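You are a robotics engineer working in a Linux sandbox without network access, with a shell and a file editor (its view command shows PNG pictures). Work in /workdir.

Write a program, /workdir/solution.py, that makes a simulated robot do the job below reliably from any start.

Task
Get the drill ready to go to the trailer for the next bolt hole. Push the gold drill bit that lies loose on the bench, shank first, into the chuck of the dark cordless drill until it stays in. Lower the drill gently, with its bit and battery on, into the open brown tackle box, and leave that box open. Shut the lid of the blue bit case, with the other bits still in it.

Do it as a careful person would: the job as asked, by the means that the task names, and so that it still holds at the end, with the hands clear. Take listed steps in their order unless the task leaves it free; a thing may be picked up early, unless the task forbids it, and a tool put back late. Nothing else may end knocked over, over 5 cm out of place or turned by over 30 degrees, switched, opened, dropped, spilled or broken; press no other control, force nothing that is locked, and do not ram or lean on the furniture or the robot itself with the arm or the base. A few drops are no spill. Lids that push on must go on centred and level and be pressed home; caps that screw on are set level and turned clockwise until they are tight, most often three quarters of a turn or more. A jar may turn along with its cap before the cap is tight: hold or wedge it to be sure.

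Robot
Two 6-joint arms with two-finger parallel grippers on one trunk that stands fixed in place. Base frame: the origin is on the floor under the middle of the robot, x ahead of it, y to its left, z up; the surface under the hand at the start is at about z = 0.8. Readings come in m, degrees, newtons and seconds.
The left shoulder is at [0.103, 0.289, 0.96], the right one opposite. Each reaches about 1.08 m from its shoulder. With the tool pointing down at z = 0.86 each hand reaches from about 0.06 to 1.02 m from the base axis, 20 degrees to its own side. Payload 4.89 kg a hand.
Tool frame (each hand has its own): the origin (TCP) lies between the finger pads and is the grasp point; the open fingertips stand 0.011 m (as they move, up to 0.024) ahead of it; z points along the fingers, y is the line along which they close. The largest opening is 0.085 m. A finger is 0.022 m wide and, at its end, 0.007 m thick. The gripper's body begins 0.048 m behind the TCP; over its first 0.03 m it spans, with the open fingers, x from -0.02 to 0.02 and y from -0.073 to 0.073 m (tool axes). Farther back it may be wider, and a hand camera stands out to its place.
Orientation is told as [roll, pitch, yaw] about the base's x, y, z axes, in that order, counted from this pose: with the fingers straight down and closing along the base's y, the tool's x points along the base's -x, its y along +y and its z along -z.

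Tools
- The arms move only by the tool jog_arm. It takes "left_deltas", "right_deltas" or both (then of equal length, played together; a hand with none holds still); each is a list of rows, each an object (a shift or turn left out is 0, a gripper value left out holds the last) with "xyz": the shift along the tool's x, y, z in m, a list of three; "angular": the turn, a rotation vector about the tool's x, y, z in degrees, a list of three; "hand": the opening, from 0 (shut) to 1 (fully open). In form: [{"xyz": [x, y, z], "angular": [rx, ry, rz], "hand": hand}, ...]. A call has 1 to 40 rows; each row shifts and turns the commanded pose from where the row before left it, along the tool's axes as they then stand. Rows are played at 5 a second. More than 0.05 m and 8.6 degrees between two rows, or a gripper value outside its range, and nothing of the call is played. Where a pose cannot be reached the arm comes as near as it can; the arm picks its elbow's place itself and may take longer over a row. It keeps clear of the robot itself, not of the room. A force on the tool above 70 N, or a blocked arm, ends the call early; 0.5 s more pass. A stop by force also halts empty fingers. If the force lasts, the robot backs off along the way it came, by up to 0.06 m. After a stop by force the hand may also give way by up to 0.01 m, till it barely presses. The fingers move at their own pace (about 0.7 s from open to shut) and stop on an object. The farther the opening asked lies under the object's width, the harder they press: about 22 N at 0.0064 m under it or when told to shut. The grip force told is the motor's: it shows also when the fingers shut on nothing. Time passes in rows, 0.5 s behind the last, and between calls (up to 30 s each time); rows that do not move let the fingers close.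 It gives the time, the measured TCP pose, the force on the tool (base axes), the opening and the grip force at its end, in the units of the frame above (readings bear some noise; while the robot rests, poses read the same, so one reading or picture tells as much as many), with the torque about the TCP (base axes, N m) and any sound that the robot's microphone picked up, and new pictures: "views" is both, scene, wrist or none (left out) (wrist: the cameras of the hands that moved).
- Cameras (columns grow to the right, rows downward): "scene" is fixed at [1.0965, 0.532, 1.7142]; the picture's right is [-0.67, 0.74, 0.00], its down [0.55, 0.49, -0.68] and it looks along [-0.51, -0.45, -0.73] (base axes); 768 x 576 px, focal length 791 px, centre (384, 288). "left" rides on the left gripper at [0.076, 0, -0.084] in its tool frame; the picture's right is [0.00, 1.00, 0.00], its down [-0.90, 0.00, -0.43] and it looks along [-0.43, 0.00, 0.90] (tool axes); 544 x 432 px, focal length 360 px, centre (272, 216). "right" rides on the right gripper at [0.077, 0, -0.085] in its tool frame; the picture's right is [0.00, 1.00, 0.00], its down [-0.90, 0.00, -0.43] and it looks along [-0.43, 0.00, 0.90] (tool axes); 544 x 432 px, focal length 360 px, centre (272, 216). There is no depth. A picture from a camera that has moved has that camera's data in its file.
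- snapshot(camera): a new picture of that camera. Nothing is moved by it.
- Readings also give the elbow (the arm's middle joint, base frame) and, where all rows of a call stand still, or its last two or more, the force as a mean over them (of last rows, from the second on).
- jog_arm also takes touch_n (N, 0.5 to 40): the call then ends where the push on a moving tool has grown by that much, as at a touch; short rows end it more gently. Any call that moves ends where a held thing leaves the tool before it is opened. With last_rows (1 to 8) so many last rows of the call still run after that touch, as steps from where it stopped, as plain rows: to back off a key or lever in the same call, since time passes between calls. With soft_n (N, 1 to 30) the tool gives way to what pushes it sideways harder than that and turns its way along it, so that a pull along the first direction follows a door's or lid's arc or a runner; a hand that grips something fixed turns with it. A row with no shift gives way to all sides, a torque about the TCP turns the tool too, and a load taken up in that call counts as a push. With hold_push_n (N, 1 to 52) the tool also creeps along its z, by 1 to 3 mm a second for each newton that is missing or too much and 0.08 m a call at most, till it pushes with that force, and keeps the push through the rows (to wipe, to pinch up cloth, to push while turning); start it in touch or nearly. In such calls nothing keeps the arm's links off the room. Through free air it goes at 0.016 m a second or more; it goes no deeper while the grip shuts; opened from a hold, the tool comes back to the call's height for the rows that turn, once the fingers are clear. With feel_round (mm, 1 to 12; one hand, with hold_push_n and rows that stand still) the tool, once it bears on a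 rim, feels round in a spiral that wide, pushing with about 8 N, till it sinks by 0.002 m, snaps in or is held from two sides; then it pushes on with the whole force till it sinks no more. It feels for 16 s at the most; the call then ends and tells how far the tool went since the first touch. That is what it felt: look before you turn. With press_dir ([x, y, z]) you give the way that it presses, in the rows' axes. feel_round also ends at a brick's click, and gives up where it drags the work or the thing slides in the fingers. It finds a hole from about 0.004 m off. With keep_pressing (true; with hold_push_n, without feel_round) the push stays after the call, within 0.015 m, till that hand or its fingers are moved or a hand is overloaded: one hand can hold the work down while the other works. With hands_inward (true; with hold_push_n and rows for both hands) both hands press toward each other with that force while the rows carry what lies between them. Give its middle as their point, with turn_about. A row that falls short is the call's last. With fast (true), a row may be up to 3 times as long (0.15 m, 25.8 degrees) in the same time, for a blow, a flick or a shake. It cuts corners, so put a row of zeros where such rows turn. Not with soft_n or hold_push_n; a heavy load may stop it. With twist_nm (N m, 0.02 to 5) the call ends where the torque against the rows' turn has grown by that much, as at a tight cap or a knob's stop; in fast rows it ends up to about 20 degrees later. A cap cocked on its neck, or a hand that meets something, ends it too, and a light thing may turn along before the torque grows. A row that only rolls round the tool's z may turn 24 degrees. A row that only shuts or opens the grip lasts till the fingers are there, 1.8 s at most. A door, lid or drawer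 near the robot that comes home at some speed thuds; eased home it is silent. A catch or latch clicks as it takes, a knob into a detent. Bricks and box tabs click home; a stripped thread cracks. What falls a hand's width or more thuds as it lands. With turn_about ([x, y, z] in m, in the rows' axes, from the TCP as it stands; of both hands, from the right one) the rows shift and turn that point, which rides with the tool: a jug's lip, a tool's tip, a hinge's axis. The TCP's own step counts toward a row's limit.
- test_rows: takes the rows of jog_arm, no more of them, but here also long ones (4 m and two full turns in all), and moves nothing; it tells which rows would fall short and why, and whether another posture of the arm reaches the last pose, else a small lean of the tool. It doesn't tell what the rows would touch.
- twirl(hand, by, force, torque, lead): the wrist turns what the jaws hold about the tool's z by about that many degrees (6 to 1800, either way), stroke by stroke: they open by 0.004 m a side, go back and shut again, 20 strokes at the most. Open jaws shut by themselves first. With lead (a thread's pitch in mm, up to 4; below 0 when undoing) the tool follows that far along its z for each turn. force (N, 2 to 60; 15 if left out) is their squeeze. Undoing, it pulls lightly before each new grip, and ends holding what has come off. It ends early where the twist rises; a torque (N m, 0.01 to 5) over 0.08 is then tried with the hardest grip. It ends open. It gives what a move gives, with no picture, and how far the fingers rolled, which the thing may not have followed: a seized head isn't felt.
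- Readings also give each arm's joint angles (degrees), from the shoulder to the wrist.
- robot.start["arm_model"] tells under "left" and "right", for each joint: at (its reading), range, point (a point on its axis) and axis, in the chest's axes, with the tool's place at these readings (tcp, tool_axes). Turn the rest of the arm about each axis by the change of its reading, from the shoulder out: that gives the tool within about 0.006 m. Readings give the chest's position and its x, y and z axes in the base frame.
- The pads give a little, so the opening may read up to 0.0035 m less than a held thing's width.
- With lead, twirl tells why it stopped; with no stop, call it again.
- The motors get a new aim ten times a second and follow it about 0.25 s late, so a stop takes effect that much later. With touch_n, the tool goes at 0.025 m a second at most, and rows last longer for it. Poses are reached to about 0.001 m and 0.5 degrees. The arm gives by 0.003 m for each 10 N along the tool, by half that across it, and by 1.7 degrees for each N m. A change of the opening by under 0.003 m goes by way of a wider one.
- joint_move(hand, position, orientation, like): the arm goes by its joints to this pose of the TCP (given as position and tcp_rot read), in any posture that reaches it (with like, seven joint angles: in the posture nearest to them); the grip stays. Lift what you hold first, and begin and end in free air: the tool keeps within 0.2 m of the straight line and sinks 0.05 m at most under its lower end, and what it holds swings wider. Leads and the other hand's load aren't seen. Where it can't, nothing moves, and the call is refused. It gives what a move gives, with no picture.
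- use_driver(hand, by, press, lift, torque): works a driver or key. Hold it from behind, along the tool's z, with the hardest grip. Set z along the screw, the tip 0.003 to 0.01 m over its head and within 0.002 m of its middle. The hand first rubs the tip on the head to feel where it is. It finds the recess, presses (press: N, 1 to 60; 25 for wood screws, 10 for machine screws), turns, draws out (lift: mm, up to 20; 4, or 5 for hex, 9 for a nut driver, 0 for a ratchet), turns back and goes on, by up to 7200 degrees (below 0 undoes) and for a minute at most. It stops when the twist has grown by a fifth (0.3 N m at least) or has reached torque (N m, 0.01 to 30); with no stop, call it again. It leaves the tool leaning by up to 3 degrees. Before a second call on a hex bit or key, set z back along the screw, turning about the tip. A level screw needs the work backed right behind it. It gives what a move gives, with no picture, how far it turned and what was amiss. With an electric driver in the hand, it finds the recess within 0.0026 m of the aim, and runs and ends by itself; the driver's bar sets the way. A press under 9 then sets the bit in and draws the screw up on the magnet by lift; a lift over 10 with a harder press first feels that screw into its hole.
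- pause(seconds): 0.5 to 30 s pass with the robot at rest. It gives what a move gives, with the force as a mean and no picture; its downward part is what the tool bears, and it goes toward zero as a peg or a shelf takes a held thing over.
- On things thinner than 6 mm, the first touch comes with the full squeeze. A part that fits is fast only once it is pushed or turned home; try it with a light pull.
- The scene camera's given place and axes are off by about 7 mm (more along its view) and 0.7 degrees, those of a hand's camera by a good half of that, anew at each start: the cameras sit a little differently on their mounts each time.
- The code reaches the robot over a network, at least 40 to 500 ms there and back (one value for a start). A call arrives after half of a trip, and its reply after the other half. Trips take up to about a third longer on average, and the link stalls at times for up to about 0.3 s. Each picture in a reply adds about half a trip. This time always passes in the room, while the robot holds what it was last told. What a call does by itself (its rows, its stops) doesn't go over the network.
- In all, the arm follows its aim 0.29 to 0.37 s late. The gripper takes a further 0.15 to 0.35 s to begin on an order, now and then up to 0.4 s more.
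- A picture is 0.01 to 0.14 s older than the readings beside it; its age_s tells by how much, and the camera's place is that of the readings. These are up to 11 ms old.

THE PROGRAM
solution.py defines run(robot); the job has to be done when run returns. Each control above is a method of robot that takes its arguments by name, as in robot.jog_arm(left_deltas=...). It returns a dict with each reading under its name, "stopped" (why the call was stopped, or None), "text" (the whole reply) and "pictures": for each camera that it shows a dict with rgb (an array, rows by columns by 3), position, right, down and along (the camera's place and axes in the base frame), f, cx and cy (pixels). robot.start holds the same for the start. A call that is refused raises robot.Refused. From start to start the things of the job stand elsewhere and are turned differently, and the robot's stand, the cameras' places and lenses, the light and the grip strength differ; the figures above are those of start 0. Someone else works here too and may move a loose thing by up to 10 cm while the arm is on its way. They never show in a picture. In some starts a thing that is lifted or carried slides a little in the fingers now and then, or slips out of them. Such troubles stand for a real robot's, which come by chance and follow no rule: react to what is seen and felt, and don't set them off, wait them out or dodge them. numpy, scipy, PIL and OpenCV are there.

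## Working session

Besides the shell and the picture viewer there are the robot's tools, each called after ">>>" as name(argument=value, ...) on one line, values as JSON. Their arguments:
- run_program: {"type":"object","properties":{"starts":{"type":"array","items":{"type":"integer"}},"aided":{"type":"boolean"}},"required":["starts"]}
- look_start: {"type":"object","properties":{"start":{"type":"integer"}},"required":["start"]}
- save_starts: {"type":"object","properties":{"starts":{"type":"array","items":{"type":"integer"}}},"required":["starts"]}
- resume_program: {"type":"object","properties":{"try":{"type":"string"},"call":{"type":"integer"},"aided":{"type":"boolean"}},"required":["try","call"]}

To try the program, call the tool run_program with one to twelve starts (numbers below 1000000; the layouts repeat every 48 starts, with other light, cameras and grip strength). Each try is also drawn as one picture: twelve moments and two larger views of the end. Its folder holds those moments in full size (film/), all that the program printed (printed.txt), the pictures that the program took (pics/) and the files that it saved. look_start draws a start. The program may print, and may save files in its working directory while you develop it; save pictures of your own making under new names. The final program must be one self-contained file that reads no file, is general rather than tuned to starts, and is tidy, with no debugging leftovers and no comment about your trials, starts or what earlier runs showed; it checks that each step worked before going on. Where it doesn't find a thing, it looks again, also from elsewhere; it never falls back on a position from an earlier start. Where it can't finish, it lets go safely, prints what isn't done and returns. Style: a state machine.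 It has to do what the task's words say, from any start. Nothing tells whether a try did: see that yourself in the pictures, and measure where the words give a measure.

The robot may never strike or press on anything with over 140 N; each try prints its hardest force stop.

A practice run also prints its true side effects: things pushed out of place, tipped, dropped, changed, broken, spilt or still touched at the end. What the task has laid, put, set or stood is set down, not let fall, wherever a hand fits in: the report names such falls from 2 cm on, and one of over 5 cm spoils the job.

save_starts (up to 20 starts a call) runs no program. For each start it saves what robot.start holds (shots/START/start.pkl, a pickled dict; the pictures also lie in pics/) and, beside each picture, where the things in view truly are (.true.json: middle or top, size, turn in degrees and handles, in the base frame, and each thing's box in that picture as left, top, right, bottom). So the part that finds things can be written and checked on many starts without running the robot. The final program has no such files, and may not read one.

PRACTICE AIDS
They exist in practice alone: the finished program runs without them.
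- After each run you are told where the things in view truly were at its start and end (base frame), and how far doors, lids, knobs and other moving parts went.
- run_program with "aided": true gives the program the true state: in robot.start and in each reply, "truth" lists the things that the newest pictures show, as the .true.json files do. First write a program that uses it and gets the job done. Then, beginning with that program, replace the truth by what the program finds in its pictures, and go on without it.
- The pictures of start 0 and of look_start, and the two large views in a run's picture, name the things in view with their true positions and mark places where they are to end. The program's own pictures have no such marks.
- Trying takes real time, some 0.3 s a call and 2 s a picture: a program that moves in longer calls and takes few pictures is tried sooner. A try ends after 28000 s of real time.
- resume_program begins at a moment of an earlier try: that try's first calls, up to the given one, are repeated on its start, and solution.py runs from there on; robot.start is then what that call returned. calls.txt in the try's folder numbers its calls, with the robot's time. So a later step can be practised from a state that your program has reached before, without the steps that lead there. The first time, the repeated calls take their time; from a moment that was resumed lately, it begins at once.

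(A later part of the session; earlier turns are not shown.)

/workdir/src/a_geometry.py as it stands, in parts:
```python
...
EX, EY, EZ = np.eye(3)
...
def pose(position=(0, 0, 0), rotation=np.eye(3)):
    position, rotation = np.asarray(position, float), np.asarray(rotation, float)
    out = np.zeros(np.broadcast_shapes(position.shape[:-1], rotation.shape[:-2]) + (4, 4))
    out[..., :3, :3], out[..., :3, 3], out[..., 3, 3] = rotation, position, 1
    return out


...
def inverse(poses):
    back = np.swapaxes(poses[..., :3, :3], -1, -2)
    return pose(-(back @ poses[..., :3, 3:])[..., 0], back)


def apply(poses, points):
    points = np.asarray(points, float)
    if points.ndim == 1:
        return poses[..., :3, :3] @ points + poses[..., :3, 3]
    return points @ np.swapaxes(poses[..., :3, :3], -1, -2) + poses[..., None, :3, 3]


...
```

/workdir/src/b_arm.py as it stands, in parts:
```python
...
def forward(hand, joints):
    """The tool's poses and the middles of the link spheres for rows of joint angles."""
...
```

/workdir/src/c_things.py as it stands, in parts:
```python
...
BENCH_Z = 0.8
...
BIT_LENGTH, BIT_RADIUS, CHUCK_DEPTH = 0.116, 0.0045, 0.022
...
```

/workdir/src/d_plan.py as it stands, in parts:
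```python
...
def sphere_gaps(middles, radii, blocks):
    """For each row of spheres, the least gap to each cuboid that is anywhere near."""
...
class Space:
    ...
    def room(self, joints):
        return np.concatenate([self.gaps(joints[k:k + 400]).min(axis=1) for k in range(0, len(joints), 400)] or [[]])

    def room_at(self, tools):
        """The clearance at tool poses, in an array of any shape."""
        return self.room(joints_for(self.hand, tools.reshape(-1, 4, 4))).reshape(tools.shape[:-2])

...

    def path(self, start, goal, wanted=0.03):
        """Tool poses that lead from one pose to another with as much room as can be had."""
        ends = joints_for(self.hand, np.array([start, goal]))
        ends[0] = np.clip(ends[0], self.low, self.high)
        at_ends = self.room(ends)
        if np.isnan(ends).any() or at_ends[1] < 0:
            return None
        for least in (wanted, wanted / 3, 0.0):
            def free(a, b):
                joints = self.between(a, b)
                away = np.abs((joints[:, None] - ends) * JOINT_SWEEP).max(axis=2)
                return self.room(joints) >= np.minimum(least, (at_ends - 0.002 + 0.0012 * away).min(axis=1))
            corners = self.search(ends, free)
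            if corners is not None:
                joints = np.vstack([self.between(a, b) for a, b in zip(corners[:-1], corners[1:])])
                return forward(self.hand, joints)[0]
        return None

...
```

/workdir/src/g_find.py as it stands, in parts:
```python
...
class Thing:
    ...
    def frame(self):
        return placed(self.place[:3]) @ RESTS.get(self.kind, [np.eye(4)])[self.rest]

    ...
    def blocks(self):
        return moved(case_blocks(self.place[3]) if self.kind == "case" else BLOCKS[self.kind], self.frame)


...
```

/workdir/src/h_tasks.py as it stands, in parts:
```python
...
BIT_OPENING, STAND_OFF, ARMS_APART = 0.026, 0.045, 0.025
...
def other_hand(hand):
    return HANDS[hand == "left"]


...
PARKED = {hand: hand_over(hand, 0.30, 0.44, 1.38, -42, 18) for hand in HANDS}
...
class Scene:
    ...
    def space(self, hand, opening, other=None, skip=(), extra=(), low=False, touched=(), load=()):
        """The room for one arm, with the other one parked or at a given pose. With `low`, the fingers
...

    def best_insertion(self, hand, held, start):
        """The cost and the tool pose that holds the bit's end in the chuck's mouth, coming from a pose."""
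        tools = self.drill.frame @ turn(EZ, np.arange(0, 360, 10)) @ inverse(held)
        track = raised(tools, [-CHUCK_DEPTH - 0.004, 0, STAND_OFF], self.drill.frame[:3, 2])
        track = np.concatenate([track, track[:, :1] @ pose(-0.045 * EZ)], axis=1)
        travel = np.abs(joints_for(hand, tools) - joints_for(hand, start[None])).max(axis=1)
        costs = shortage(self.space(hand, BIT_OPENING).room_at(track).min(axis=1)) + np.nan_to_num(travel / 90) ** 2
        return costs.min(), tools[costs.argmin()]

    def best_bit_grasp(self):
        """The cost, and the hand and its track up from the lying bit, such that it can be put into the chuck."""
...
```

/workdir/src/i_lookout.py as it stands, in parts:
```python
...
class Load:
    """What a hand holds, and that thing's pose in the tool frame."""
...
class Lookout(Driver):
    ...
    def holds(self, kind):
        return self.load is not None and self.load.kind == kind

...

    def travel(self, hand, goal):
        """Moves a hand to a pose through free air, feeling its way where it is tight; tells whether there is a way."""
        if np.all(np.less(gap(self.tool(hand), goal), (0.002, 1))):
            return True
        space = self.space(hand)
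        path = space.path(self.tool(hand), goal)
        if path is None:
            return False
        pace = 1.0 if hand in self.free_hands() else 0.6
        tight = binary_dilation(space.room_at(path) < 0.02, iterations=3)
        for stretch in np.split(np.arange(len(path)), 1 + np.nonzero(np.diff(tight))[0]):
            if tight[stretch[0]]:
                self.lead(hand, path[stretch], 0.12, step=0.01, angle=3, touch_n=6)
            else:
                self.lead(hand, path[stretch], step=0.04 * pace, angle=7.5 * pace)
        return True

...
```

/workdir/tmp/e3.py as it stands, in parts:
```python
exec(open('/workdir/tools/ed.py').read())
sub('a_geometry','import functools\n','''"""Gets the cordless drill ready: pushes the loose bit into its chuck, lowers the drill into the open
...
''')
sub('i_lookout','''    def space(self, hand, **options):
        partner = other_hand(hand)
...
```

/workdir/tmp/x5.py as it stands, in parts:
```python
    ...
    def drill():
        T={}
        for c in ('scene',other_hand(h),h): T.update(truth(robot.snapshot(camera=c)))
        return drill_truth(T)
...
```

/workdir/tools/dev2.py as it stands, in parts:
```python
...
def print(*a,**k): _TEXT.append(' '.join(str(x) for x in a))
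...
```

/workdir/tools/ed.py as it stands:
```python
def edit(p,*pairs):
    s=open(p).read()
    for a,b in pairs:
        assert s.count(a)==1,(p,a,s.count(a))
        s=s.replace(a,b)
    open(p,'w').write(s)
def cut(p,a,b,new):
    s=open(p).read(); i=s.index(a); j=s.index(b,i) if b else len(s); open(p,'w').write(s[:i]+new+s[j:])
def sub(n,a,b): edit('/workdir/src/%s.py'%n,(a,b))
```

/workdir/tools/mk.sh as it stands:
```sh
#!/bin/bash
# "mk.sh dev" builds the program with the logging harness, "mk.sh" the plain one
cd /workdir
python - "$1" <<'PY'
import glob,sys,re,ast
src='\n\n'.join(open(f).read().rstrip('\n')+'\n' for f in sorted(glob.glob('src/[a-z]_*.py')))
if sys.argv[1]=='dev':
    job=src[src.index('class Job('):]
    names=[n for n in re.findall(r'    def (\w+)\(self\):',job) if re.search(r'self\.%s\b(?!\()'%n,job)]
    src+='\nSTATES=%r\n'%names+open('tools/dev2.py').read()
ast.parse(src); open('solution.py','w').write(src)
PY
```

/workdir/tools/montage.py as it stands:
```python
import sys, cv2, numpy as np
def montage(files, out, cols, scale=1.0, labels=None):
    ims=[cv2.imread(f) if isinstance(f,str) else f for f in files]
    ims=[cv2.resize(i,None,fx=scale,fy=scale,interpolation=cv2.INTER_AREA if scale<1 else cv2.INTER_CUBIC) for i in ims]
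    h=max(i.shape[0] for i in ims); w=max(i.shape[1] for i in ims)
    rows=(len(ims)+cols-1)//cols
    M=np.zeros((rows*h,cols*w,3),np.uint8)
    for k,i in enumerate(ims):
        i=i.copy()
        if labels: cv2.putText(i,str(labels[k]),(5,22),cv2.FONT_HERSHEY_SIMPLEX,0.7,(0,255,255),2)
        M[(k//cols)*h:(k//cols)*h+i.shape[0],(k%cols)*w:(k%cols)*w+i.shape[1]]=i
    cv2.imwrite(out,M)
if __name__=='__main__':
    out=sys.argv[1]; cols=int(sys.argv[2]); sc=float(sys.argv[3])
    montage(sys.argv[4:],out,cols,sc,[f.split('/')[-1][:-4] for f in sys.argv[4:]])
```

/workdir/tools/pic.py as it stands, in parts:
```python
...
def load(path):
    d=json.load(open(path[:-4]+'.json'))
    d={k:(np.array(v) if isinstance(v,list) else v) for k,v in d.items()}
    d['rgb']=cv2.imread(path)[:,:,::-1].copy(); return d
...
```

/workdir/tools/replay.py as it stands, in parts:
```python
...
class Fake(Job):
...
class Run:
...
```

```bash
cd /workdir; cat > tmp/q10.py <<'E'
exec(open('/workdir/tools/replay.py').read())
import os
for d in sorted(os.listdir('/workdir/runs')):
    if d[:3] in('030','032','037','039'):
        R=Run(d); S=[e for e in R.L if e['kind']=='state']
        for e,nx in zip(S,S[1:]):
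            if e['name']=='present_bit':
                j=Fake(e); h=j.load.hand; j.tools[other_hand(h)]=PARKED[other_hand(h)]
                c,tool=j.scene.best_insertion(h,j.load.pose,j.tool(h))
                P=j.space(h).path(j.tool(h),pose(STAND_OFF*j.scene.drill.frame[:3,2])@tool)
                m=apply(P@j.load.pose,0.058*EZ); q=apply(inverse(j.scene.wood.frame),m)
                ca=apply(inverse(j.scene.case.frame),m); dc=np.maximum(np.abs(ca[:,0]-0.05)-0.10,np.abs(ca[:,1])-0.085).min()
                b=apply(inverse(j.scene.box.frame),m); db=np.maximum(np.abs(b[:,0])-0.13,np.abs(b[:,1])-0.15).min()
                s=''
                if nx['name']=='recover':
                    k=Fake(nx); mm=apply(k.tool(h)@j.load.pose,0.058*EZ); s='SLIP at z %.2f after %.2f m'%(mm[2],np.linalg.norm(mm-m[0]))
                    dd=[Fake(x) for x in S if x['n']>nx['n'] and x['name']=='decide'][0]
                    if dd.scene.bit is not None: s+=' landed %.3f off'%np.linalg.norm(np.array(dd.scene.bit.place[:2])-mm[:2])
                print(d[4:],h[0],'edge %.2f (start %.2f) board %.2f case %.2f box %.2f top %.2f len %.2f'%(q[:,0].min(),q[0,0],-q[:,1].max(),dc,db,m[:,2].max(),np.linalg.norm(np.diff(m,axis=0),axis=1).sum()),s)
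E
python tmp/q10.py
```

```text
start10 r edge 0.07 (start 0.07) board 0.23 case 0.19 box 0.18 top 1.07 len 0.26 
start11 r edge 0.07 (start 0.07) board 0.20 case 0.18 box 0.14 top 1.07 len 0.29 
start12 r edge 0.07 (start 0.07) board 0.23 case 0.12 box 0.27 top 1.07 len 0.32 
start13 r edge 0.08 (start 0.08) board 0.24 case 0.11 box 0.23 top 1.07 len 0.35 
start14 r edge 0.07 (start 0.07) board 0.22 case 0.13 box 0.23 top 1.07 len 0.30 
start30 r edge 0.08 (start 0.08) board 0.24 case 0.11 box 0.14 top 1.08 len 0.34 
start9 r edge 0.07 (start 0.07) board 0.24 case 0.22 box 0.19 top 1.07 len 0.26 
start9 l edge 0.06 (start 0.06) board 0.23 case 0.21 box 0.18 top 1.08 len 0.33 
start15 r edge 0.05 (start 0.07) board 0.16 case 0.18 box 0.18 top 1.07 len 0.37 
start16 r edge 0.07 (start 0.07) board 0.21 case 0.22 box 0.18 top 1.07 len 0.24 
start17 r edge 0.07 (start 0.07) board 0.21 case 0.22 box 0.19 top 1.07 len 0.25 
start18 r edge 0.07 (start 0.07) board 0.23 case 0.20 box 0.17 top 1.07 len 0.25 
start19 r edge 0.03 (start 0.07) board 0.21 case 0.13 box 0.28 top 1.07 len 0.41 
start20 r edge 0.07 (start 0.07) board 0.16 case 0.24 box 0.10 top 1.07 len 0.24 
start21 r edge 0.08 (start 0.08) board 0.25 case 0.14 box 0.19 top 1.07 len 0.31 
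start22 r edge 0.06 (start 0.07) board 0.22 case 0.16 box 0.14 top 1.09 len 0.31 
start23 r edge 0.08 (start 0.08) board 0.25 case 0.16 box 0.20 top 1.07 len 0.28 
start23 l edge 0.14 (start 0.14) board 0.32 case 0.16 box 0.15 top 1.07 len 0.26 
start24 r edge 0.07 (start 0.07) board 0.16 case 0.18 box 0.15 top 1.07 len 0.30 
start23 r edge 0.08 (start 0.08) board 0.25 case 0.16 box 0.20 top 1.07 len 0.29 
start26 l edge -0.11 (start 0.07) board 0.01 case 0.14 box 0.12 top 1.57 len 1.72 
start27 r edge 0.07 (start 0.07) board 0.23 case 0.20 box 0.21 top 1.07 len 0.26 
start29 l edge 0.08 (start 0.08) board 0.08 case 0.16 box 0.31 top 1.07 len 0.33 SLIP at z 0.91 after 0.08 m landed 0.018 off
start29 l edge 0.14 (start 0.14) board 0.08 case 0.16 box 0.32 top 1.07 len 0.27 
start31 r edge 0.07 (start 0.07) board 0.21 case 0.13 box 0.20 top 1.07 len 0.29 
start32 l edge 0.01 (start 0.07) board 0.15 case 0.15 box 0.11 top 1.12 len 0.52 
start34 r edge 0.07 (start 0.07) board 0.21 case 0.22 box 0.22 top 1.07 len 0.25 SLIP at z 0.98 after 0.10 m landed 0.046 off
start34 r edge 0.06 (start 0.09) board 0.22 case 0.22 box 0.19 top 1.16 len 0.47 
start35 r edge 0.07 (start 0.07) board 0.16 case 0.24 box 0.26 top 1.07 len 0.27 
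start36 r edge 0.07 (start 0.07) board 0.21 case 0.22 box 0.29 top 1.07 len 0.25 
start37 r edge 0.07 (start 0.07) board 0.21 case 0.13 box 0.15 top 1.07 len 0.29 
start38 l edge 0.07 (start 0.07) board 0.26 case 0.17 box 0.14 top 1.07 len 0.30 SLIP at z 0.97 after 0.10 m landed 0.009 off
start38 l edge 0.10 (start 0.10) board 0.30 case 0.17 box 0.14 top 1.07 len 0.26 
start39 r edge 0.07 (start 0.07) board 0.23 case 0.22 box 0.28 top 1.07 len 0.24 SLIP at z 1.02 after 0.15 m landed 0.030 off
start39 r edge 0.11 (start 0.11) board 0.24 case 0.13 box 0.24 top 1.07 len 0.28 
start48092 l edge 0.06 (start 0.06) board 0.11 case 0.19 box 0.22 top 1.07 len 0.31 
start48142 l edge 0.07 (start 0.07) board 0.22 case 0.13 box 0.08 top 1.07 len 0.30 
start48191 r edge 0.05 (start 0.07) board 0.20 case 0.13 box 0.18 top 1.07 len 0.37 
start48192 r edge 0.07 (start 0.07) board 0.14 case 0.24 box 0.17 top 1.07 len 0.27 
start48241 l edge 0.05 (start 0.07) board 0.15 case 0.16 box 0.11 top 1.07 len 0.33 
start48290 r edge 0.07 (start 0.07) board 0.22 case 0.22 box 0.23 top 1.07 len 0.25 SLIP at z 0.92 after 0.05 m landed 0.034 off
start48290 r edge 0.07 (start 0.07) board 0.22 case 0.22 box 0.23 top 1.07 len 0.29 
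start48339 r edge -0.07 (start 0.06) board 0.18 case 0.22 box 0.20 top 1.07 len 0.50 
start48388 r edge 0.07 (start 0.07) board 0.24 case 0.16 box 0.14 top 1.07 len 0.32 
start48437 r edge 0.04 (start 0.04) board 0.23 case 0.21 box 0.17 top 1.07 len 0.27 
start48486 l edge 0.07 (start 0.07) board 0.11 case 0.14 box 0.15 top 1.07 len 0.33 
start48553 r edge 0.07 (start 0.07) board 0.21 case 0.13 box 0.17 top 1.07 len 0.29 
start48604 r edge 0.08 (start 0.08) board 0.24 case 0.16 box 0.19 top 1.08 len 0.34 SLIP at z 0.97 after 0.07 m landed 0.018 off
start48604 r edge 0.05 (start 0.07) board 0.24 case 0.18 box 0.18 top 1.27 len 0.68 
```

```bash
cd /workdir; cat > tmp/e4.py <<'E'
exec(open('/workdir/tools/ed.py').read())
sub('d_plan','''    def path(self, start, goal, wanted=0.03):
        """Tool poses that lead from one pose to another with as much room as can be had."""
''','''    def path(self, start, goal, rooms=(0.03, 0.01, 0.0), allowed=None):
        """Tool poses that lead from one pose to another with the first of some clearances that can be had,
        or None. `allowed` tells for tool poses whether they may be passed."""
''')
sub('d_plan','''        for least in (wanted, wanted / 3, 0.0):
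''','''        for room in rooms:
''')
sub('d_plan','''                return self.room(joints) >= np.minimum(least, (at_ends - 0.002 + 0.0012 * away).min(axis=1))
''','''                clear = self.room(joints) >= np.minimum(room, (at_ends - 0.002 + 0.0012 * away).min(axis=1))
                return clear if allowed is None else clear & allowed(forward(self.hand, joints)[0])
''')
sub('h_tasks','''    def best_insertion(self, hand, held, start):
''','''    def over_bench(self, points):
        """How far, as seen from above, points lie from the bench's end and from the backboard, box and case."""
        below = points * (1, 1, 0) + (BENCH_Z + 0.01) * EZ
        gaps = sphere_gaps(below[:, None], 0.0, self.wood.blocks[1:] + self.box.blocks + self.case.blocks)
        return np.minimum(gaps.min(axis=1), apply(inverse(self.wood.frame), points)[:, 0])

    def best_insertion(self, hand, held, start):
''')
sub('i_lookout','''    def travel(self, hand, goal):
''','''    def route(self, space, goal):
        """A path for a hand, or None. The bit is carried over the bare bench where that can be done."""
        start = self.tool(space.hand)
        if self.holds("bit") and self.load.hand == space.hand:
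            def margin(tools):
                return self.scene.over_bench(apply(tools @ self.load.pose, BIT_LENGTH / 2 * EZ))

            wanted = min(0.06, *margin(np.array([start, goal]))) - 0.008
            path = space.path(start, goal, (0.03, 0.01), lambda tools: margin(tools) > wanted)
            if path is not None:
                return path
        return space.path(start, goal)

    def travel(self, hand, goal):
''')
sub('i_lookout','''        path = space.path(self.tool(hand), goal)
''','''        path = self.route(space, goal)
''')
E
python tmp/e4.py; cat > tmp/q11.py <<'E'
exec(open('/workdir/tools/replay.py').read())
import os,time
for d in sorted(os.listdir('/workdir/runs')):
    if d[:3] in('032','037','039'):
        R=Run(d); S=[e for e in R.L if e['kind']=='state']
        for e in S:
            if e['name']=='pick_bit':
                j=Fake(e); c,plan=j.scene.best_bit_grasp()
                if plan is None: print(d,'no plan'); continue
                h,track=plan; j.load=Load(h,'bit',inverse(track[0])@j.scene.bit.frame); j.tools[h]=track[-1]; j.openings[h]=0.009
                c2,tool=j.scene.best_insertion(h,j.load.pose,j.tool(h)); t=time.time(); sp=j.space(h); out=''
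                goal=pose(STAND_OFF*j.scene.drill.frame[:3,2])@tool
                for P in (sp.path(j.tool(h),goal),j.route(sp,goal)):
                    m=apply(P@j.load.pose,0.058*EZ); ln=np.linalg.norm(np.diff(m,axis=0),axis=1).sum()
                    out+=' | over %.2f top %.2f len %.2f room %.3f'%(j.scene.over_bench(m).min(),m[:,2].max(),ln,sp.room_at(P).min())
                    if len(out)<50: first=(j.scene.over_bench(m).min(),ln)
                if first[0]<0.052 or first[1]>0.4: print(d[4:],e['n'],h[0],'cost %.1f'%c,out,'cpu %.1f'%(time.time()-t))
E
time python tmp/q11.py
```

```text
start19 100 r cost 1.8  | over 0.04 top 1.07 len 0.36 room 0.017 | over 0.07 top 1.07 len 0.29 room 0.017 cpu 0.8
start32 31 l cost 17.2  | over 0.01 top 1.12 len 0.52 room 0.009 | over 0.06 top 1.15 len 0.67 room 0.009 cpu 3.0
start34 147 r cost 3.8  | over 0.06 top 1.16 len 0.47 room 0.019 | over 0.08 top 1.09 len 0.33 room 0.019 cpu 0.6
start48191 33 r cost 1.4  | over 0.05 top 1.07 len 0.36 room 0.015 | over 0.07 top 1.07 len 0.29 room 0.015 cpu 0.8
start48241 31 l cost 11.9  | over 0.05 top 1.07 len 0.33 room 0.017 | over 0.06 top 1.07 len 0.47 room 0.017 cpu 3.1
start48339 224 r cost 4.5  | over -0.07 top 1.07 len 0.50 room 0.012 | over 0.07 top 1.07 len 0.24 room 0.012 cpu 0.8
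start48437 88 r cost 1.6  | over 0.04 top 1.07 len 0.27 room 0.030 | over 0.04 top 1.09 len 0.34 room 0.030 cpu 0.8
start48604 211 r cost 1.9  | over 0.06 top 1.28 len 0.70 room 0.018 | over 0.08 top 1.07 len 0.32 room 0.018 cpu 1.1
real	0m47.317s
user	0m47.158s
sys	0m0.324s
```

```bash
cd /workdir; tools/mk.sh dev; python -c "
print([48*k+l for k,l in zip(range(2001,2013),[44,25,26,32,33,43,7,8,40,41])])"
```

```text
[96092, 96121, 96170, 96224, 96273, 96331, 96343, 96392, 96472, 96521]
```

>>> run_program(starts=[48092,48339,96092,96121,96170,96224,96273,96331,96343,96392,96472,96521], aided=true)

```text
start 48092: the program ran to its end; ended at 966 s after 472 calls; force stops 0; side effects: none; picture: runs/040_start48092/film.png
truly, at the start (base frame, m): drill chuck middle [0.574, -0.061, 0.948], turned to 0.0 degrees (shut 0.0, open 360.0); black cordless drill middle [0.544, -0.076, 0.86], turned -63.0 degrees; tackle box top [0.84, -0.232, 0.804], turned 130.0 degrees; blue bit case lid middle [0.702, 0.246, 0.888], turned to 112.0 degrees (shut 0.0, open 112.0); tackle box lid middle [0.749, -0.123, 1.136], turned to 98.0 degrees (shut 0.0, open 98.0); drill clutch ring middle [0.585, -0.055, 0.913], turned to 0.0 degrees (shut 0.0, open 120.0); drill battery middle [0.431, -0.134, 0.864], turned -63.0 degrees; drill trigger middle [0.545, -0.076, 0.886], slid to -0.0 (shut 0.0, open 0.008); drill speed switch middle [0.625, -0.035, 0.891], slid to 0.0 (shut 0.0, open 0.01); drill direction switch middle [0.568, -0.07, 0.873], slid to 0.005 (shut -0.005, open 0.005); large drill bit middle [0.442, -0.102, 0.805], turned 26.0 degrees; thickest drill bit middle [0.736, 0.132, 0.809], turned -135.0 degrees; thick drill bit middle [0.759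, 0.149, 0.808], turned -135.0 degrees; blue bit case middle [0.776, 0.172, 0.811], turned -135.0 degrees; medium drill bit middle [0.785, 0.163, 0.807], turned -135.0 degrees
truly, at the end (base frame, m): drill chuck middle [0.854, -0.157, 0.952], turned to 0.1 degrees (shut 0.0, open 360.0); black cordless drill middle [0.846, -0.191, 0.864], turned -14.0 degrees; blue bit case lid middle [0.78, 0.168, 0.826], turned to -0.0 degrees (shut 0.0, open 112.0)
truly, parts that move: drill chuck turns from 0 (shut) to 360 (open) degrees: 0 at the start, -0.1 to 0.1 on the way, 0.1 at the end; blue bit case lid turns from 0 (shut) to 112 (open) degrees: 112 at the start, -0 to 112 on the way, -0 at the end; tackle box lid turns from 0 (shut) to 98 (open) degrees: 98 at the start, 98 to 98 on the way, 98 at the end; drill clutch ring turns from 0 (shut) to 120 (open) degrees: 0 at the start, 0 to 0 on the way, 0 at the end; drill trigger slides from 0 (shut) to 8 (open) mm: -0 at the start, -0 to -0 on the way, -0 at the end; drill speed switch slides from 0 (shut) to 10 (open) mm: 0 at the start, 0 to 0 on the way, 0 at the end; drill direction switch slides from -5 (shut) to 5 (open) mm: 5 at the start, 5 to 5 on the way, 5 at the end; blue bit case latch slides from 0 (shut) to 22 (open) mm: 0 at the start, 0 to 0 on the way, 0 at the end
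The job is done. / calls 472 setbacks 4 t 966

start 48339: the program ran to its end; ended at 983 s after 460 calls; force stops 0; side effects: none; picture: runs/040_start48339/film.png
truly, at the start (base frame, m): drill chuck middle [0.929, 0.13, 0.948], turned to -0.0 degrees (shut 0.0, open 360.0); black cordless drill middle [0.914, 0.099, 0.86], turned -26.0 degrees; tackle box top [0.723, -0.173, 0.804], turned 137.0 degrees; blue bit case lid middle [0.702, 0.387, 0.888], turned to 112.0 degrees (shut 0.0, open 112.0); tackle box lid middle [0.62, -0.076, 1.136], turned to 97.9 degrees (shut 0.0, open 98.0); brown tackle box middle [0.72, -0.171, 0.895], turned 137.0 degrees; thickest drill bit middle [0.736, 0.274, 0.809], turned -135.0 degrees; thick drill bit middle [0.759, 0.29, 0.808], turned -135.0 degrees; blue bit case middle [0.776, 0.313, 0.811], turned -135.0 degrees; medium drill bit middle [0.785, 0.304, 0.807], turned -135.0 degrees; thin drill bit middle [0.807, 0.321, 0.806], turned -135.0 degrees; blue bit case latch middle [0.809, 0.226, 0.818], slid to 0.0 (shut 0.0, open 0.022); thinnest drill bit middle [0.83, 0.338, 0.806], turned -135.0 degrees
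truly, at the end (base frame, m): drill chuck middle [0.729, -0.103, 0.952], turned to 0.4 degrees (shut 0.0, open 360.0); black cordless drill middle [0.725, -0.136, 0.864], turned -7.0 degrees; blue bit case lid middle [0.78, 0.309, 0.826], turned to -0.0 degrees (shut 0.0, open 112.0)
truly, parts that move: drill chuck turns from 0 (shut) to 360 (open) degrees: -0 at the start, -0 to 0.4 on the way, 0.4 at the end; blue bit case lid turns from 0 (shut) to 112 (open) degrees: 112 at the start, -0 to 112 on the way, -0 at the end; tackle box lid turns from 0 (shut) to 98 (open) degrees: 97.9 at the start, 97.9 to 98 on the way, 98 at the end; blue bit case latch slides from 0 (shut) to 22 (open) mm: 0 at the start, 0 to 0 on the way, 0 at the end; drill clutch ring turns from 0 (shut) to 120 (open) degrees: 0 at the start, 0 to 0 on the way, 0 at the end; drill trigger slides from 0 (shut) to 8 (open) mm: -0 at the start, -0 to -0 on the way, -0 at the end; drill direction switch slides from -5 (shut) to 5 (open) mm: 5 at the start, 5 to 5 on the way, 5 at the end; drill speed switch slides from 0 (shut) to 10 (open) mm: 0 at the start, 0 to 0 on the way, 0 at the end
Setback: stopped in row 12 (left hand): the held thing left the tool; the commanded pose i / The job is done. / calls 460 setbacks 1 t 983

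start 96092: the program ran to its end; ended at 1117 s after 500 calls; force stops 0; side effects: none; picture: runs/040_start96092/film.png
truly, at the start (base frame, m): drill chuck middle [0.574, -0.061, 0.948], turned to 0.0 degrees (shut 0.0, open 360.0); black cordless drill middle [0.544, -0.076, 0.86], turned -63.0 degrees; blue bit case lid middle [0.702, 0.246, 0.888], turned to 112.0 degrees (shut 0.0, open 112.0); tackle box lid middle [0.749, -0.123, 1.136], turned to 98.0 degrees (shut 0.0, open 98.0); drill clutch ring middle [0.585, -0.055, 0.913], turned to 0.0 degrees (shut 0.0, open 120.0); drill trigger middle [0.545, -0.076, 0.886], slid to -0.0 (shut 0.0, open 0.008); drill direction switch middle [0.568, -0.07, 0.873], slid to 0.005 (shut -0.005, open 0.005); drill speed switch middle [0.625, -0.035, 0.891], slid to 0.0 (shut 0.0, open 0.01); drill battery middle [0.431, -0.134, 0.864], turned -63.0 degrees; large drill bit middle [0.442, -0.102, 0.805], turned 26.0 degrees; brown tackle box middle [0.837, -0.229, 0.895], turned 130.0 degrees
truly, at the end (base frame, m): drill chuck middle [0.857, -0.157, 0.952], turned to 0.2 degrees (shut 0.0, open 360.0); black cordless drill middle [0.848, -0.191, 0.864], turned -14.0 degrees; blue bit case lid middle [0.78, 0.168, 0.826], turned to -0.0 degrees (shut 0.0, open 112.0)
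truly, parts that move: drill chuck turns from 0 (shut) to 360 (open) degrees: 0 at the start, -0.1 to 0.2 on the way, 0.2 at the end; blue bit case lid turns from 0 (shut) to 112 (open) degrees: 112 at the start, -0 to 112 on the way, -0 at the end; tackle box lid turns from 0 (shut) to 98 (open) degrees: 98 at the start, 98 to 98 on the way, 98 at the end; drill clutch ring turns from 0 (shut) to 120 (open) degrees: 0 at the start, 0 to 0 on the way, 0 at the end; drill trigger slides from 0 (shut) to 8 (open) mm: -0 at the start, -0 to -0 on the way, -0 at the end; drill direction switch slides from -5 (shut) to 5 (open) mm: 5 at the start, 5 to 5 on the way, 5 at the end; drill speed switch slides from 0 (shut) to 10 (open) mm: 0 at the start, 0 to 0 on the way, 0 at the end; blue bit case latch slides from 0 (shut) to 22 (open) mm: 0 at the start, 0 to 0 on the way, 0 at the end
The job is done. / calls 500 setbacks 4 t 1117

start 96121: the program ran to its end; ended at 910 s after 414 calls; force stops 0; side effects: none; picture: runs/040_start96121/film.png
truly, at the start (base frame, m): drill chuck middle [0.704, -0.072, 0.828], turned to -6.3 degrees (shut 0.0, open 360.0); black cordless drill middle [0.704, 0.023, 0.832], turned -140.0 degrees; blue bit case lid middle [0.702, 0.317, 0.888], turned to 111.9 degrees (shut 0.0, open 112.0); large drill bit middle [0.47, -0.045, 0.805], turned -135.0 degrees; drill speed switch middle [0.63, -0.039, 0.826], slid to 0.0 (shut 0.0, open 0.01); drill clutch ring middle [0.68, -0.043, 0.828], turned to 0.0 degrees (shut 0.0, open 120.0)
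truly, at the end (base frame, m): drill chuck middle [0.891, -0.266, 0.952], turned to -3.6 degrees (shut 0.0, open 360.0); black cordless drill middle [0.859, -0.254, 0.864], turned -111.0 degrees; blue bit case lid middle [0.78, 0.239, 0.826], turned to -0.0 degrees (shut 0.0, open 112.0)
truly, parts that move: drill chuck turns from 0 (shut) to 360 (open) degrees: -6.3 at the start, -6.3 to -3.2 on the way, -3.6 at the end; blue bit case lid turns from 0 (shut) to 112 (open) degrees: 111.9 at the start, -0 to 111.9 on the way, -0 at the end; drill speed switch slides from 0 (shut) to 10 (open) mm: 0 at the start, 0 to 0.1 on the way, 0 at the end; drill clutch ring turns from 0 (shut) to 120 (open) degrees: 0 at the start, 0 to 0 on the way, 0 at the end; tackle box lid turns from 0 (shut) to 98 (open) degrees: 98 at the start, 98 to 98 on the way, 98 at the end; blue bit case latch slides from 0 (shut) to 22 (open) mm: 0 at the start, 0 to 0 on the way, 0 at the end; drill direction switch slides from -5 (shut) to 5 (open) mm: 5 at the start, 5 to 5 on the way, 5 at the end; drill trigger slides from 0 (shut) to 8 (open) mm: -0 at the start, -0 to -0 on the way, -0 at the end
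The job is done. / calls 414 setbacks 0 t 910

start 96170: the program ran to its end; ended at 701 s after 325 calls; force stops 0; side effects: none; picture: runs/040_start96170/film.png
truly, at the start (base frame, m): drill chuck middle [0.473, 0.253, 0.948], turned to -0.0 degrees (shut 0.0, open 360.0); black cordless drill middle [0.485, 0.221, 0.86], turned 20.0 degrees; tackle box top [0.694, -0.115, 0.804], turned 134.0 degrees; blue bit case lid middle [0.702, 0.387, 0.888], turned to 112.0 degrees (shut 0.0, open 112.0); tackle box lid middle [0.596, -0.012, 1.136], turned to 98.0 degrees (shut 0.0, open 98.0); drill speed switch middle [0.454, 0.307, 0.891], slid to 0.0 (shut 0.0, open 0.01); drill clutch ring middle [0.469, 0.264, 0.913], turned to 0.0 degrees (shut 0.0, open 120.0); drill direction switch middle [0.481, 0.246, 0.873], slid to 0.005 (shut -0.005, open 0.005); drill trigger middle [0.485, 0.222, 0.886], slid to -0.0 (shut 0.0, open 0.008); brown tackle box middle [0.692, -0.112, 0.895], turned 134.0 degrees; thickest drill bit middle [0.736, 0.274, 0.809], turned -135.0 degrees
truly, at the end (base frame, m): drill chuck middle [0.703, -0.038, 0.952], turned to 0.2 degrees (shut 0.0, open 360.0); black cordless drill middle [0.697, -0.072, 0.864], turned -10.0 degrees; blue bit case lid middle [0.78, 0.309, 0.826], turned to -0.0 degrees (shut 0.0, open 112.0)
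truly, parts that move: drill chuck turns from 0 (shut) to 360 (open) degrees: -0 at the start, -0 to 0.4 on the way, 0.2 at the end; blue bit case lid turns from 0 (shut) to 112 (open) degrees: 112 at the start, -0 to 112 on the way, -0 at the end; tackle box lid turns from 0 (shut) to 98 (open) degrees: 98 at the start, 98 to 98 on the way, 98 at the end; drill speed switch slides from 0 (shut) to 10 (open) mm: 0 at the start, 0 to 0 on the way, 0 at the end; drill clutch ring turns from 0 (shut) to 120 (open) degrees: 0 at the start, 0 to 0 on the way, 0 at the end; drill direction switch slides from -5 (shut) to 5 (open) mm: 5 at the start, 5 to 5 on the way, 5 at the end; drill trigger slides from 0 (shut) to 8 (open) mm: -0 at the start, -0 to -0 on the way, -0 at the end; blue bit case latch slides from 0 (shut) to 22 (open) mm: 0 at the start, 0 to 0 on the way, 0 at the end
The job is done. / calls 325 setbacks 0 t 701

start 96224: the program ran to its end; ended at 748 s after 337 calls; force stops 0; side effects: none; picture: runs/040_start96224/film.png
truly, at the start (base frame, m): drill chuck middle [0.52, 0.082, 0.948], turned to -0.0 degrees (shut 0.0, open 360.0); black cordless drill middle [0.539, 0.11, 0.86], turned 145.0 degrees; blue bit case lid middle [0.667, 0.352, 0.888], turned to 112.0 degrees (shut 0.0, open 112.0); tackle box lid middle [0.559, -0.227, 1.136], turned to 98.0 degrees (shut 0.0, open 98.0); drill clutch ring middle [0.513, 0.072, 0.913], turned to 0.0 degrees (shut 0.0, open 120.0); drill trigger middle [0.539, 0.109, 0.886], slid to -0.0 (shut 0.0, open 0.008); drill battery middle [0.612, 0.214, 0.864], turned 145.0 degrees; drill direction switch middle [0.521, 0.093, 0.873], slid to 0.005 (shut -0.005, open 0.005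); thickest drill bit middle [0.701, 0.238, 0.809], turned -135.0 degrees; brown tackle box middle [0.659, -0.131, 0.895], turned -136.0 degrees; thick drill bit middle [0.724, 0.255, 0.808], turned -135.0 degrees; blue bit case middle [0.74, 0.278, 0.811], turned -135.0 degrees; medium drill bit middle [0.75, 0.269, 0.807], turned -135.0 degrees; large drill bit middle [0.434, -0.01, 0.805], turned -135.0 degrees
truly, at the end (base frame, m): drill chuck middle [0.664, -0.205, 0.952], turned to -0.1 degrees (shut 0.0, open 360.0); black cordless drill middle [0.662, -0.171, 0.864], turned -176.0 degrees; blue bit case lid middle [0.745, 0.274, 0.826], turned to -0.0 degrees (shut 0.0, open 112.0); tackle box lid middle [0.559, -0.227, 1.136], turned to 98.0 degrees (shut 0.0, open 98.0)
truly, parts that move: drill chuck turns from 0 (shut) to 360 (open) degrees: -0 at the start, -0.1 to -0 on the way, -0.1 at the end; blue bit case lid turns from 0 (shut) to 112 (open) degrees: 112 at the start, -0 to 112 on the way, -0 at the end; tackle box lid turns from 0 (shut) to 98 (open) degrees: 98 at the start, 98 to 98 on the way, 98 at the end; drill clutch ring turns from 0 (shut) to 120 (open) degrees: 0 at the start, 0 to 0 on the way, 0 at the end; drill trigger slides from 0 (shut) to 8 (open) mm: -0 at the start, -0 to -0 on the way, -0 at the end; drill direction switch slides from -5 (shut) to 5 (open) mm: 5 at the start, 5 to 5 on the way, 5 at the end; blue bit case latch slides from 0 (shut) to 22 (open) mm: 0 at the start, 0 to 0 on the way, 0 at the end; drill speed switch slides from 0 (shut) to 10 (open) mm: 0 at the start, 0 to 0 on the way, 0 at the end
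The job is done. / calls 337 setbacks 0 t 747

start 96273: the program ran to its end; ended at 1024 s after 427 calls; force stops 0; side effects: none; picture: runs/040_start96273/film.png
truly, at the start (base frame, m): drill chuck middle [0.627, -0.05, 0.828], turned to -2.0 degrees (shut 0.0, open 360.0); black cordless drill middle [0.65, 0.042, 0.832], turned -154.0 degrees; blue bit case lid middle [0.739, 0.282, 0.888], turned to 112.0 degrees (shut 0.0, open 112.0); tackle box lid middle [0.619, -0.228, 1.136], turned to 98.0 degrees (shut 0.0, open 98.0); large drill bit middle [0.505, -0.081, 0.805], turned -135.0 degrees; drill speed switch middle [0.563, -0.001, 0.826], slid to 0.0 (shut 0.0, open 0.01); drill clutch ring middle [0.611, -0.017, 0.828], turned to 0.0 degrees (shut 0.0, open 120.0); drill direction switch middle [0.627, 0.026, 0.835], slid to 0.005 (shut -0.005, open 0.005)
truly, at the end (base frame, m): drill chuck middle [0.824, -0.178, 0.952], turned to 12.2 degrees (shut 0.0, open 360.0); black cordless drill middle [0.802, -0.203, 0.864], turned -41.0 degrees; tackle box top [0.761, -0.234, 0.804], turned 178.0 degrees; blue bit case lid middle [0.817, 0.204, 0.826], turned to -0.0 degrees (shut 0.0, open 112.0)
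truly, parts that move: drill chuck turns from 0 (shut) to 360 (open) degrees: -2 at the start, -4 to 12.3 on the way, 12.2 at the end; blue bit case lid turns from 0 (shut) to 112 (open) degrees: 112 at the start, -0 to 112 on the way, -0 at the end; tackle box lid turns from 0 (shut) to 98 (open) degrees: 98 at the start, 96.6 to 98 on the way, 97 at the end; drill speed switch slides from 0 (shut) to 10 (open) mm: 0 at the start, 0 to 0 on the way, 0 at the end; drill clutch ring turns from 0 (shut) to 120 (open) degrees: 0 at the start, 0 to 0 on the way, 0 at the end; drill direction switch slides from -5 (shut) to 5 (open) mm: 5 at the start, 5 to 5 on the way, 5 at the end; blue bit case latch slides from 0 (shut) to 22 (open) mm: 0 at the start, 0 to 0 on the way, -0 at the end; drill trigger slides from 0 (shut) to 8 (open) mm: -0 at the start, -0 to -0 on the way, -0 at the end
The job is done. / calls 427 setbacks 0 t 1024

start 96331: the program ran to its end; ended at 671 s after 301 calls; force stops 0; side effects: none; picture: runs/040_start96331/film.png
truly, at the start (base frame, m): drill chuck middle [0.544, 0.128, 0.948], turned to -0.0 degrees (shut 0.0, open 360.0); black cordless drill middle [0.51, 0.131, 0.86], turned -94.0 degrees; blue bit case lid middle [0.702, 0.387, 0.888], turned to 112.0 degrees (shut 0.0, open 112.0); tackle box lid middle [0.711, 0.108, 1.136], turned to 98.0 degrees (shut 0.0, open 98.0); blue bit case middle [0.776, 0.313, 0.811], turned -135.0 degrees; thick drill bit middle [0.759, 0.29, 0.808], turned -135.0 degrees; thickest drill bit middle [0.736, 0.274, 0.809], turned -135.0 degrees; medium drill bit middle [0.785, 0.304, 0.807], turned -135.0 degrees; thin drill bit middle [0.807, 0.322, 0.806],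 turned -135.0 degrees; thinnest drill bit middle [0.83, 0.338, 0.806], turned -135.0 degrees
truly, at the end (base frame, m): drill chuck middle [0.823, 0.096, 0.952], turned to 0.4 degrees (shut 0.0, open 360.0); black cordless drill middle [0.821, 0.062, 0.864], turned -2.0 degrees; tackle box top [0.823, 0.02, 0.804], turned 142.0 degrees; blue bit case lid middle [0.78, 0.309, 0.826], turned to -0.0 degrees (shut 0.0, open 112.0)
truly, parts that move: drill chuck turns from 0 (shut) to 360 (open) degrees: -0 at the start, -0 to 0.4 on the way, 0.4 at the end; blue bit case lid turns from 0 (shut) to 112 (open) degrees: 112 at the start, -0 to 112 on the way, -0 at the end; tackle box lid turns from 0 (shut) to 98 (open) degrees: 98 at the start, 98 to 98 on the way, 98 at the end; drill clutch ring turns from 0 (shut) to 120 (open) degrees: 0 at the start, 0 to 0 on the way, 0 at the end; drill trigger slides from 0 (shut) to 8 (open) mm: -0 at the start, -0 to -0 on the way, -0 at the end; drill speed switch slides from 0 (shut) to 10 (open) mm: 0 at the start, 0 to 0 on the way, 0 at the end; drill direction switch slides from -5 (shut) to 5 (open) mm: 5 at the start, 5 to 5 on the way, 5 at the end; blue bit case latch slides from 0 (shut) to 22 (open) mm: 0.1 at the start, 0 to 0.1 on the way, 0 at the end
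The job is done. / calls 301 setbacks 0 t 671

start 96343: the program ran to its end; ended at 871 s after 395 calls; force stops 0; side effects: none; picture: runs/040_start96343/film.png
truly, at the start (base frame, m): drill chuck middle [0.594, 0.055, 0.948], turned to -0.0 degrees (shut 0.0, open 360.0); black cordless drill middle [0.582, 0.023, 0.86], turned -20.0 degrees; tackle box top [0.746, -0.261, 0.804], turned 54.0 degrees; blue bit case lid middle [0.702, 0.246, 0.888], turned to 112.0 degrees (shut 0.0, open 112.0); tackle box lid middle [0.829, -0.145, 1.136], turned to 98.0 degrees (shut 0.0, open 98.0); drill battery middle [0.539, -0.096, 0.864], turned -20.0 degrees; drill trigger middle [0.582, 0.024, 0.886], slid to -0.0 (shut 0.0, open 0.008); drill clutch ring middle [0.598, 0.066, 0.913], turned to 0.0 degrees (shut 0.0, open 120.0); drill direction switch middle [0.595, 0.044, 0.873], slid to 0.005 (shut -0.005, open 0.005); large drill bit middle [0.47, -0.116, 0.805], turned -135.0 degrees; brown tackle box middle [0.748, -0.258, 0.895], turned 54.0 degrees; drill speed switch middle [0.613, 0.109, 0.891], slid to 0.0 (shut 0.0, open 0.01)
truly, at the end (base frame, m): drill chuck middle [0.818, -0.254, 0.952], turned to -0.4 degrees (shut 0.0, open 360.0); black cordless drill middle [0.784, -0.255, 0.864], turned -89.0 degrees; blue bit case lid middle [0.78, 0.168, 0.826], turned to -0.0 degrees (shut 0.0, open 112.0)
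truly, parts that move: drill chuck turns from 0 (shut) to 360 (open) degrees: -0 at the start, -0.4 to 0.1 on the way, -0.4 at the end; blue bit case lid turns from 0 (shut) to 112 (open) degrees: 112 at the start, -0 to 112 on the way, -0 at the end; tackle box lid turns from 0 (shut) to 98 (open) degrees: 98 at the start, 98 to 98 on the way, 98 at the end; drill trigger slides from 0 (shut) to 8 (open) mm: -0 at the start, -0 to -0 on the way, -0 at the end; drill clutch ring turns from 0 (shut) to 120 (open) degrees: 0 at the start, 0 to 0 on the way, 0 at the end; drill direction switch slides from -5 (shut) to 5 (open) mm: 5 at the start, 5 to 5 on the way, 5 at the end; drill speed switch slides from 0 (shut) to 10 (open) mm: 0 at the start, 0 to 0 on the way, 0 at the end; blue bit case latch slides from 0 (shut) to 22 (open) mm: 0 at the start, 0 to 0 on the way, -0 at the end
Setback: stopped in row 10 (left hand): the held thing left the tool; the commanded pose i / The job is done. / calls 395 setbacks 1 t 871

start 96392: the program ran to its end; ended at 663 s after 279 calls; force stops 0; side effects: none; picture: runs/040_start96392/film.png
truly, at the start (base frame, m): drill chuck middle [0.54, 0.303, 0.948], turned to -0.0 degrees (shut 0.0, open 360.0); black cordless drill middle [0.535, 0.269, 0.86], turned -9.0 degrees; tackle box top [0.865, -0.193, 0.804], turned 23.0 degrees; blue bit case lid middle [0.702, 0.316, 0.888], turned to 112.0 degrees (shut 0.0, open 112.0); drill clutch ring middle [0.542, 0.315, 0.913], turned to 0.0 degrees (shut 0.0, open 120.0); drill speed switch middle [0.549, 0.359, 0.891], slid to 0.0 (shut 0.0, open 0.01); drill trigger middle [0.535, 0.27, 0.886], slid to -0.0 (shut 0.0, open 0.008); drill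 battery middle [0.516, 0.144, 0.864], turned -9.0 degrees; drill direction switch middle [0.544, 0.292, 0.873], slid to 0.005 (shut -0.005, open 0.005); large drill bit middle [0.47, -0.045, 0.805], turned -135.0 degrees
truly, at the end (base frame, m): drill chuck middle [0.932, -0.226, 0.952], turned to 0.5 degrees (shut 0.0, open 360.0); black cordless drill middle [0.903, -0.208, 0.864], turned -121.0 degrees; blue bit case lid middle [0.78, 0.238, 0.826], turned to -0.0 degrees (shut 0.0, open 112.0)
truly, parts that move: drill chuck turns from 0 (shut) to 360 (open) degrees: -0 at the start, -0.2 to 0.5 on the way, 0.5 at the end; blue bit case lid turns from 0 (shut) to 112 (open) degrees: 112 at the start, -0 to 112 on the way, -0 at the end; drill clutch ring turns from 0 (shut) to 120 (open) degrees: 0 at the start, 0 to 0 on the way, 0 at the end; drill speed switch slides from 0 (shut) to 10 (open) mm: 0 at the start, 0 to 0 on the way, 0 at the end; drill trigger slides from 0 (shut) to 8 (open) mm: -0 at the start, -0 to -0 on the way, -0 at the end; drill direction switch slides from -5 (shut) to 5 (open) mm: 5 at the start, 5 to 5 on the way, 5 at the end; blue bit case latch slides from 0 (shut) to 22 (open) mm: 0 at the start, 0 to 0 on the way, 0 at the end; tackle box lid turns from 0 (shut) to 98 (open) degrees: 98 at the start, 98 to 98 on the way, 98 at the end
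The job is done. / calls 279 setbacks 0 t 663

start 96472: the program ran to its end; ended at 634 s after 291 calls; force stops 0; side effects: none; picture: runs/040_start96472/film.png
truly, at the start (base frame, m): drill chuck middle [0.529, 0.03, 0.948], turned to -0.0 degrees (shut 0.0, open 360.0); black cordless drill middle [0.555, 0.007, 0.86], turned 49.0 degrees; blue bit case lid middle [0.737, 0.281, 0.888], turned to 112.0 degrees (shut 0.0, open 112.0); drill clutch ring middle [0.52, 0.038, 0.913], turned to 0.0 degrees (shut 0.0, open 120.0); drill trigger middle [0.554, 0.008, 0.886], slid to -0.0 (shut 0.0, open 0.008); drill battery middle [0.65, -0.076, 0.864], turned 49.0 degrees; drill direction switch middle [0.54, 0.027, 0.873], slid to 0.005 (shut -0.005, open 0.005); drill speed switch middle [0.486, 0.068, 0.891], slid to 0.0 (shut 0.0, open 0.01); large drill bit middle [0.505, -0.081, 0.805], turned -135.0 degrees; brown tackle box middle [0.902, -0.116, 0.895], turned 56.0 degrees; thickest drill bit middle [0.771, 0.168, 0.809], turned -135.0 degrees; thick drill bit middle [0.795, 0.184, 0.808], turned -135.0 degrees
truly, at the end (base frame, m): drill chuck middle [0.975, -0.114, 0.952], turned to 0.2 degrees (shut 0.0, open 360.0); black cordless drill middle [0.941, -0.115, 0.864], turned -88.0 degrees; blue bit case lid middle [0.815, 0.203, 0.826], turned to -0.0 degrees (shut 0.0, open 112.0)
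truly, parts that move: drill chuck turns from 0 (shut) to 360 (open) degrees: -0 at the start, -0 to 0.4 on the way, 0.2 at the end; blue bit case lid turns from 0 (shut) to 112 (open) degrees: 112 at the start, -0 to 112 on the way, -0 at the end; drill clutch ring turns from 0 (shut) to 120 (open) degrees: 0 at the start, 0 to 0 on the way, 0 at the end; drill trigger slides from 0 (shut) to 8 (open) mm: -0 at the start, -0 to -0 on the way, -0 at the end; drill direction switch slides from -5 (shut) to 5 (open) mm: 5 at the start, 5 to 5 on the way, 5 at the end; drill speed switch slides from 0 (shut) to 10 (open) mm: 0 at the start, 0 to 0 on the way, 0 at the end; blue bit case latch slides from 0 (shut) to 22 (open) mm: 0 at the start, 0 to 0 on the way, -0 at the end; tackle box lid turns from 0 (shut) to 98 (open) degrees: 98 at the start, 98 to 98 on the way, 98 at the end
The job is done. / calls 291 setbacks 0 t 634

start 96521: the program ran to its end; ended at 635 s after 292 calls; force stops 0; side effects: none; picture: runs/040_start96521/film.png
truly, at the start (base frame, m): drill chuck middle [0.754, 0.095, 0.948], turned to -0.0 degrees (shut 0.0, open 360.0); black cordless drill middle [0.72, 0.098, 0.86], turned -96.0 degrees; tackle box top [0.92, -0.134, 0.804], turned 41.0 degrees; blue bit case lid middle [0.702, 0.387, 0.888], turned to 112.0 degrees (shut 0.0, open 112.0); brown tackle box middle [0.923, -0.131, 0.895], turned 41.0 degrees; drill battery middle [0.594, 0.111, 0.864], turned -96.0 degrees; drill clutch ring middle [0.766, 0.094, 0.913], turned to 0.0 degrees (shut 0.0, open 120.0); drill trigger middle [0.72, 0.098, 0.886], slid to -0.0 (shut 0.0, open 0.008); drill direction switch middle [0.743, 0.091, 0.873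], slid to 0.005 (shut -0.005, open 0.005); large drill bit middle [0.47, 0.025, 0.805], turned -135.0 degrees
truly, at the end (base frame, m): drill chuck middle [0.993, -0.149, 0.952], turned to 0.1 degrees (shut 0.0, open 360.0); black cordless drill middle [0.96, -0.141, 0.864], turned -104.0 degrees; tackle box top [0.92, -0.134, 0.804], turned 41.0 degrees; blue bit case lid middle [0.78, 0.309, 0.826], turned to -0.0 degrees (shut 0.0, open 112.0)
truly, parts that move: drill chuck turns from 0 (shut) to 360 (open) degrees: -0 at the start, -0 to 0.2 on the way, 0.1 at the end; blue bit case lid turns from 0 (shut) to 112 (open) degrees: 112 at the start, -0 to 112 on the way, -0 at the end; drill clutch ring turns from 0 (shut) to 120 (open) degrees: 0 at the start, 0 to 0 on the way, 0 at the end; drill trigger slides from 0 (shut) to 8 (open) mm: -0 at the start, -0 to -0 on the way, -0 at the end; drill direction switch slides from -5 (shut) to 5 (open) mm: 5 at the start, 5 to 5 on the way, 5 at the end; blue bit case latch slides from 0 (shut) to 22 (open) mm: 0 at the start, 0 to 0 on the way, 0 at the end; tackle box lid turns from 0 (shut) to 98 (open) degrees: 98 at the start, 98 to 98 on the way, 98 at the end; drill speed switch slides from 0 (shut) to 10 (open) mm: 0 at the start, 0 to 0 on the way, 0 at the end
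The job is done. / calls 292 setbacks 0 t 635
```

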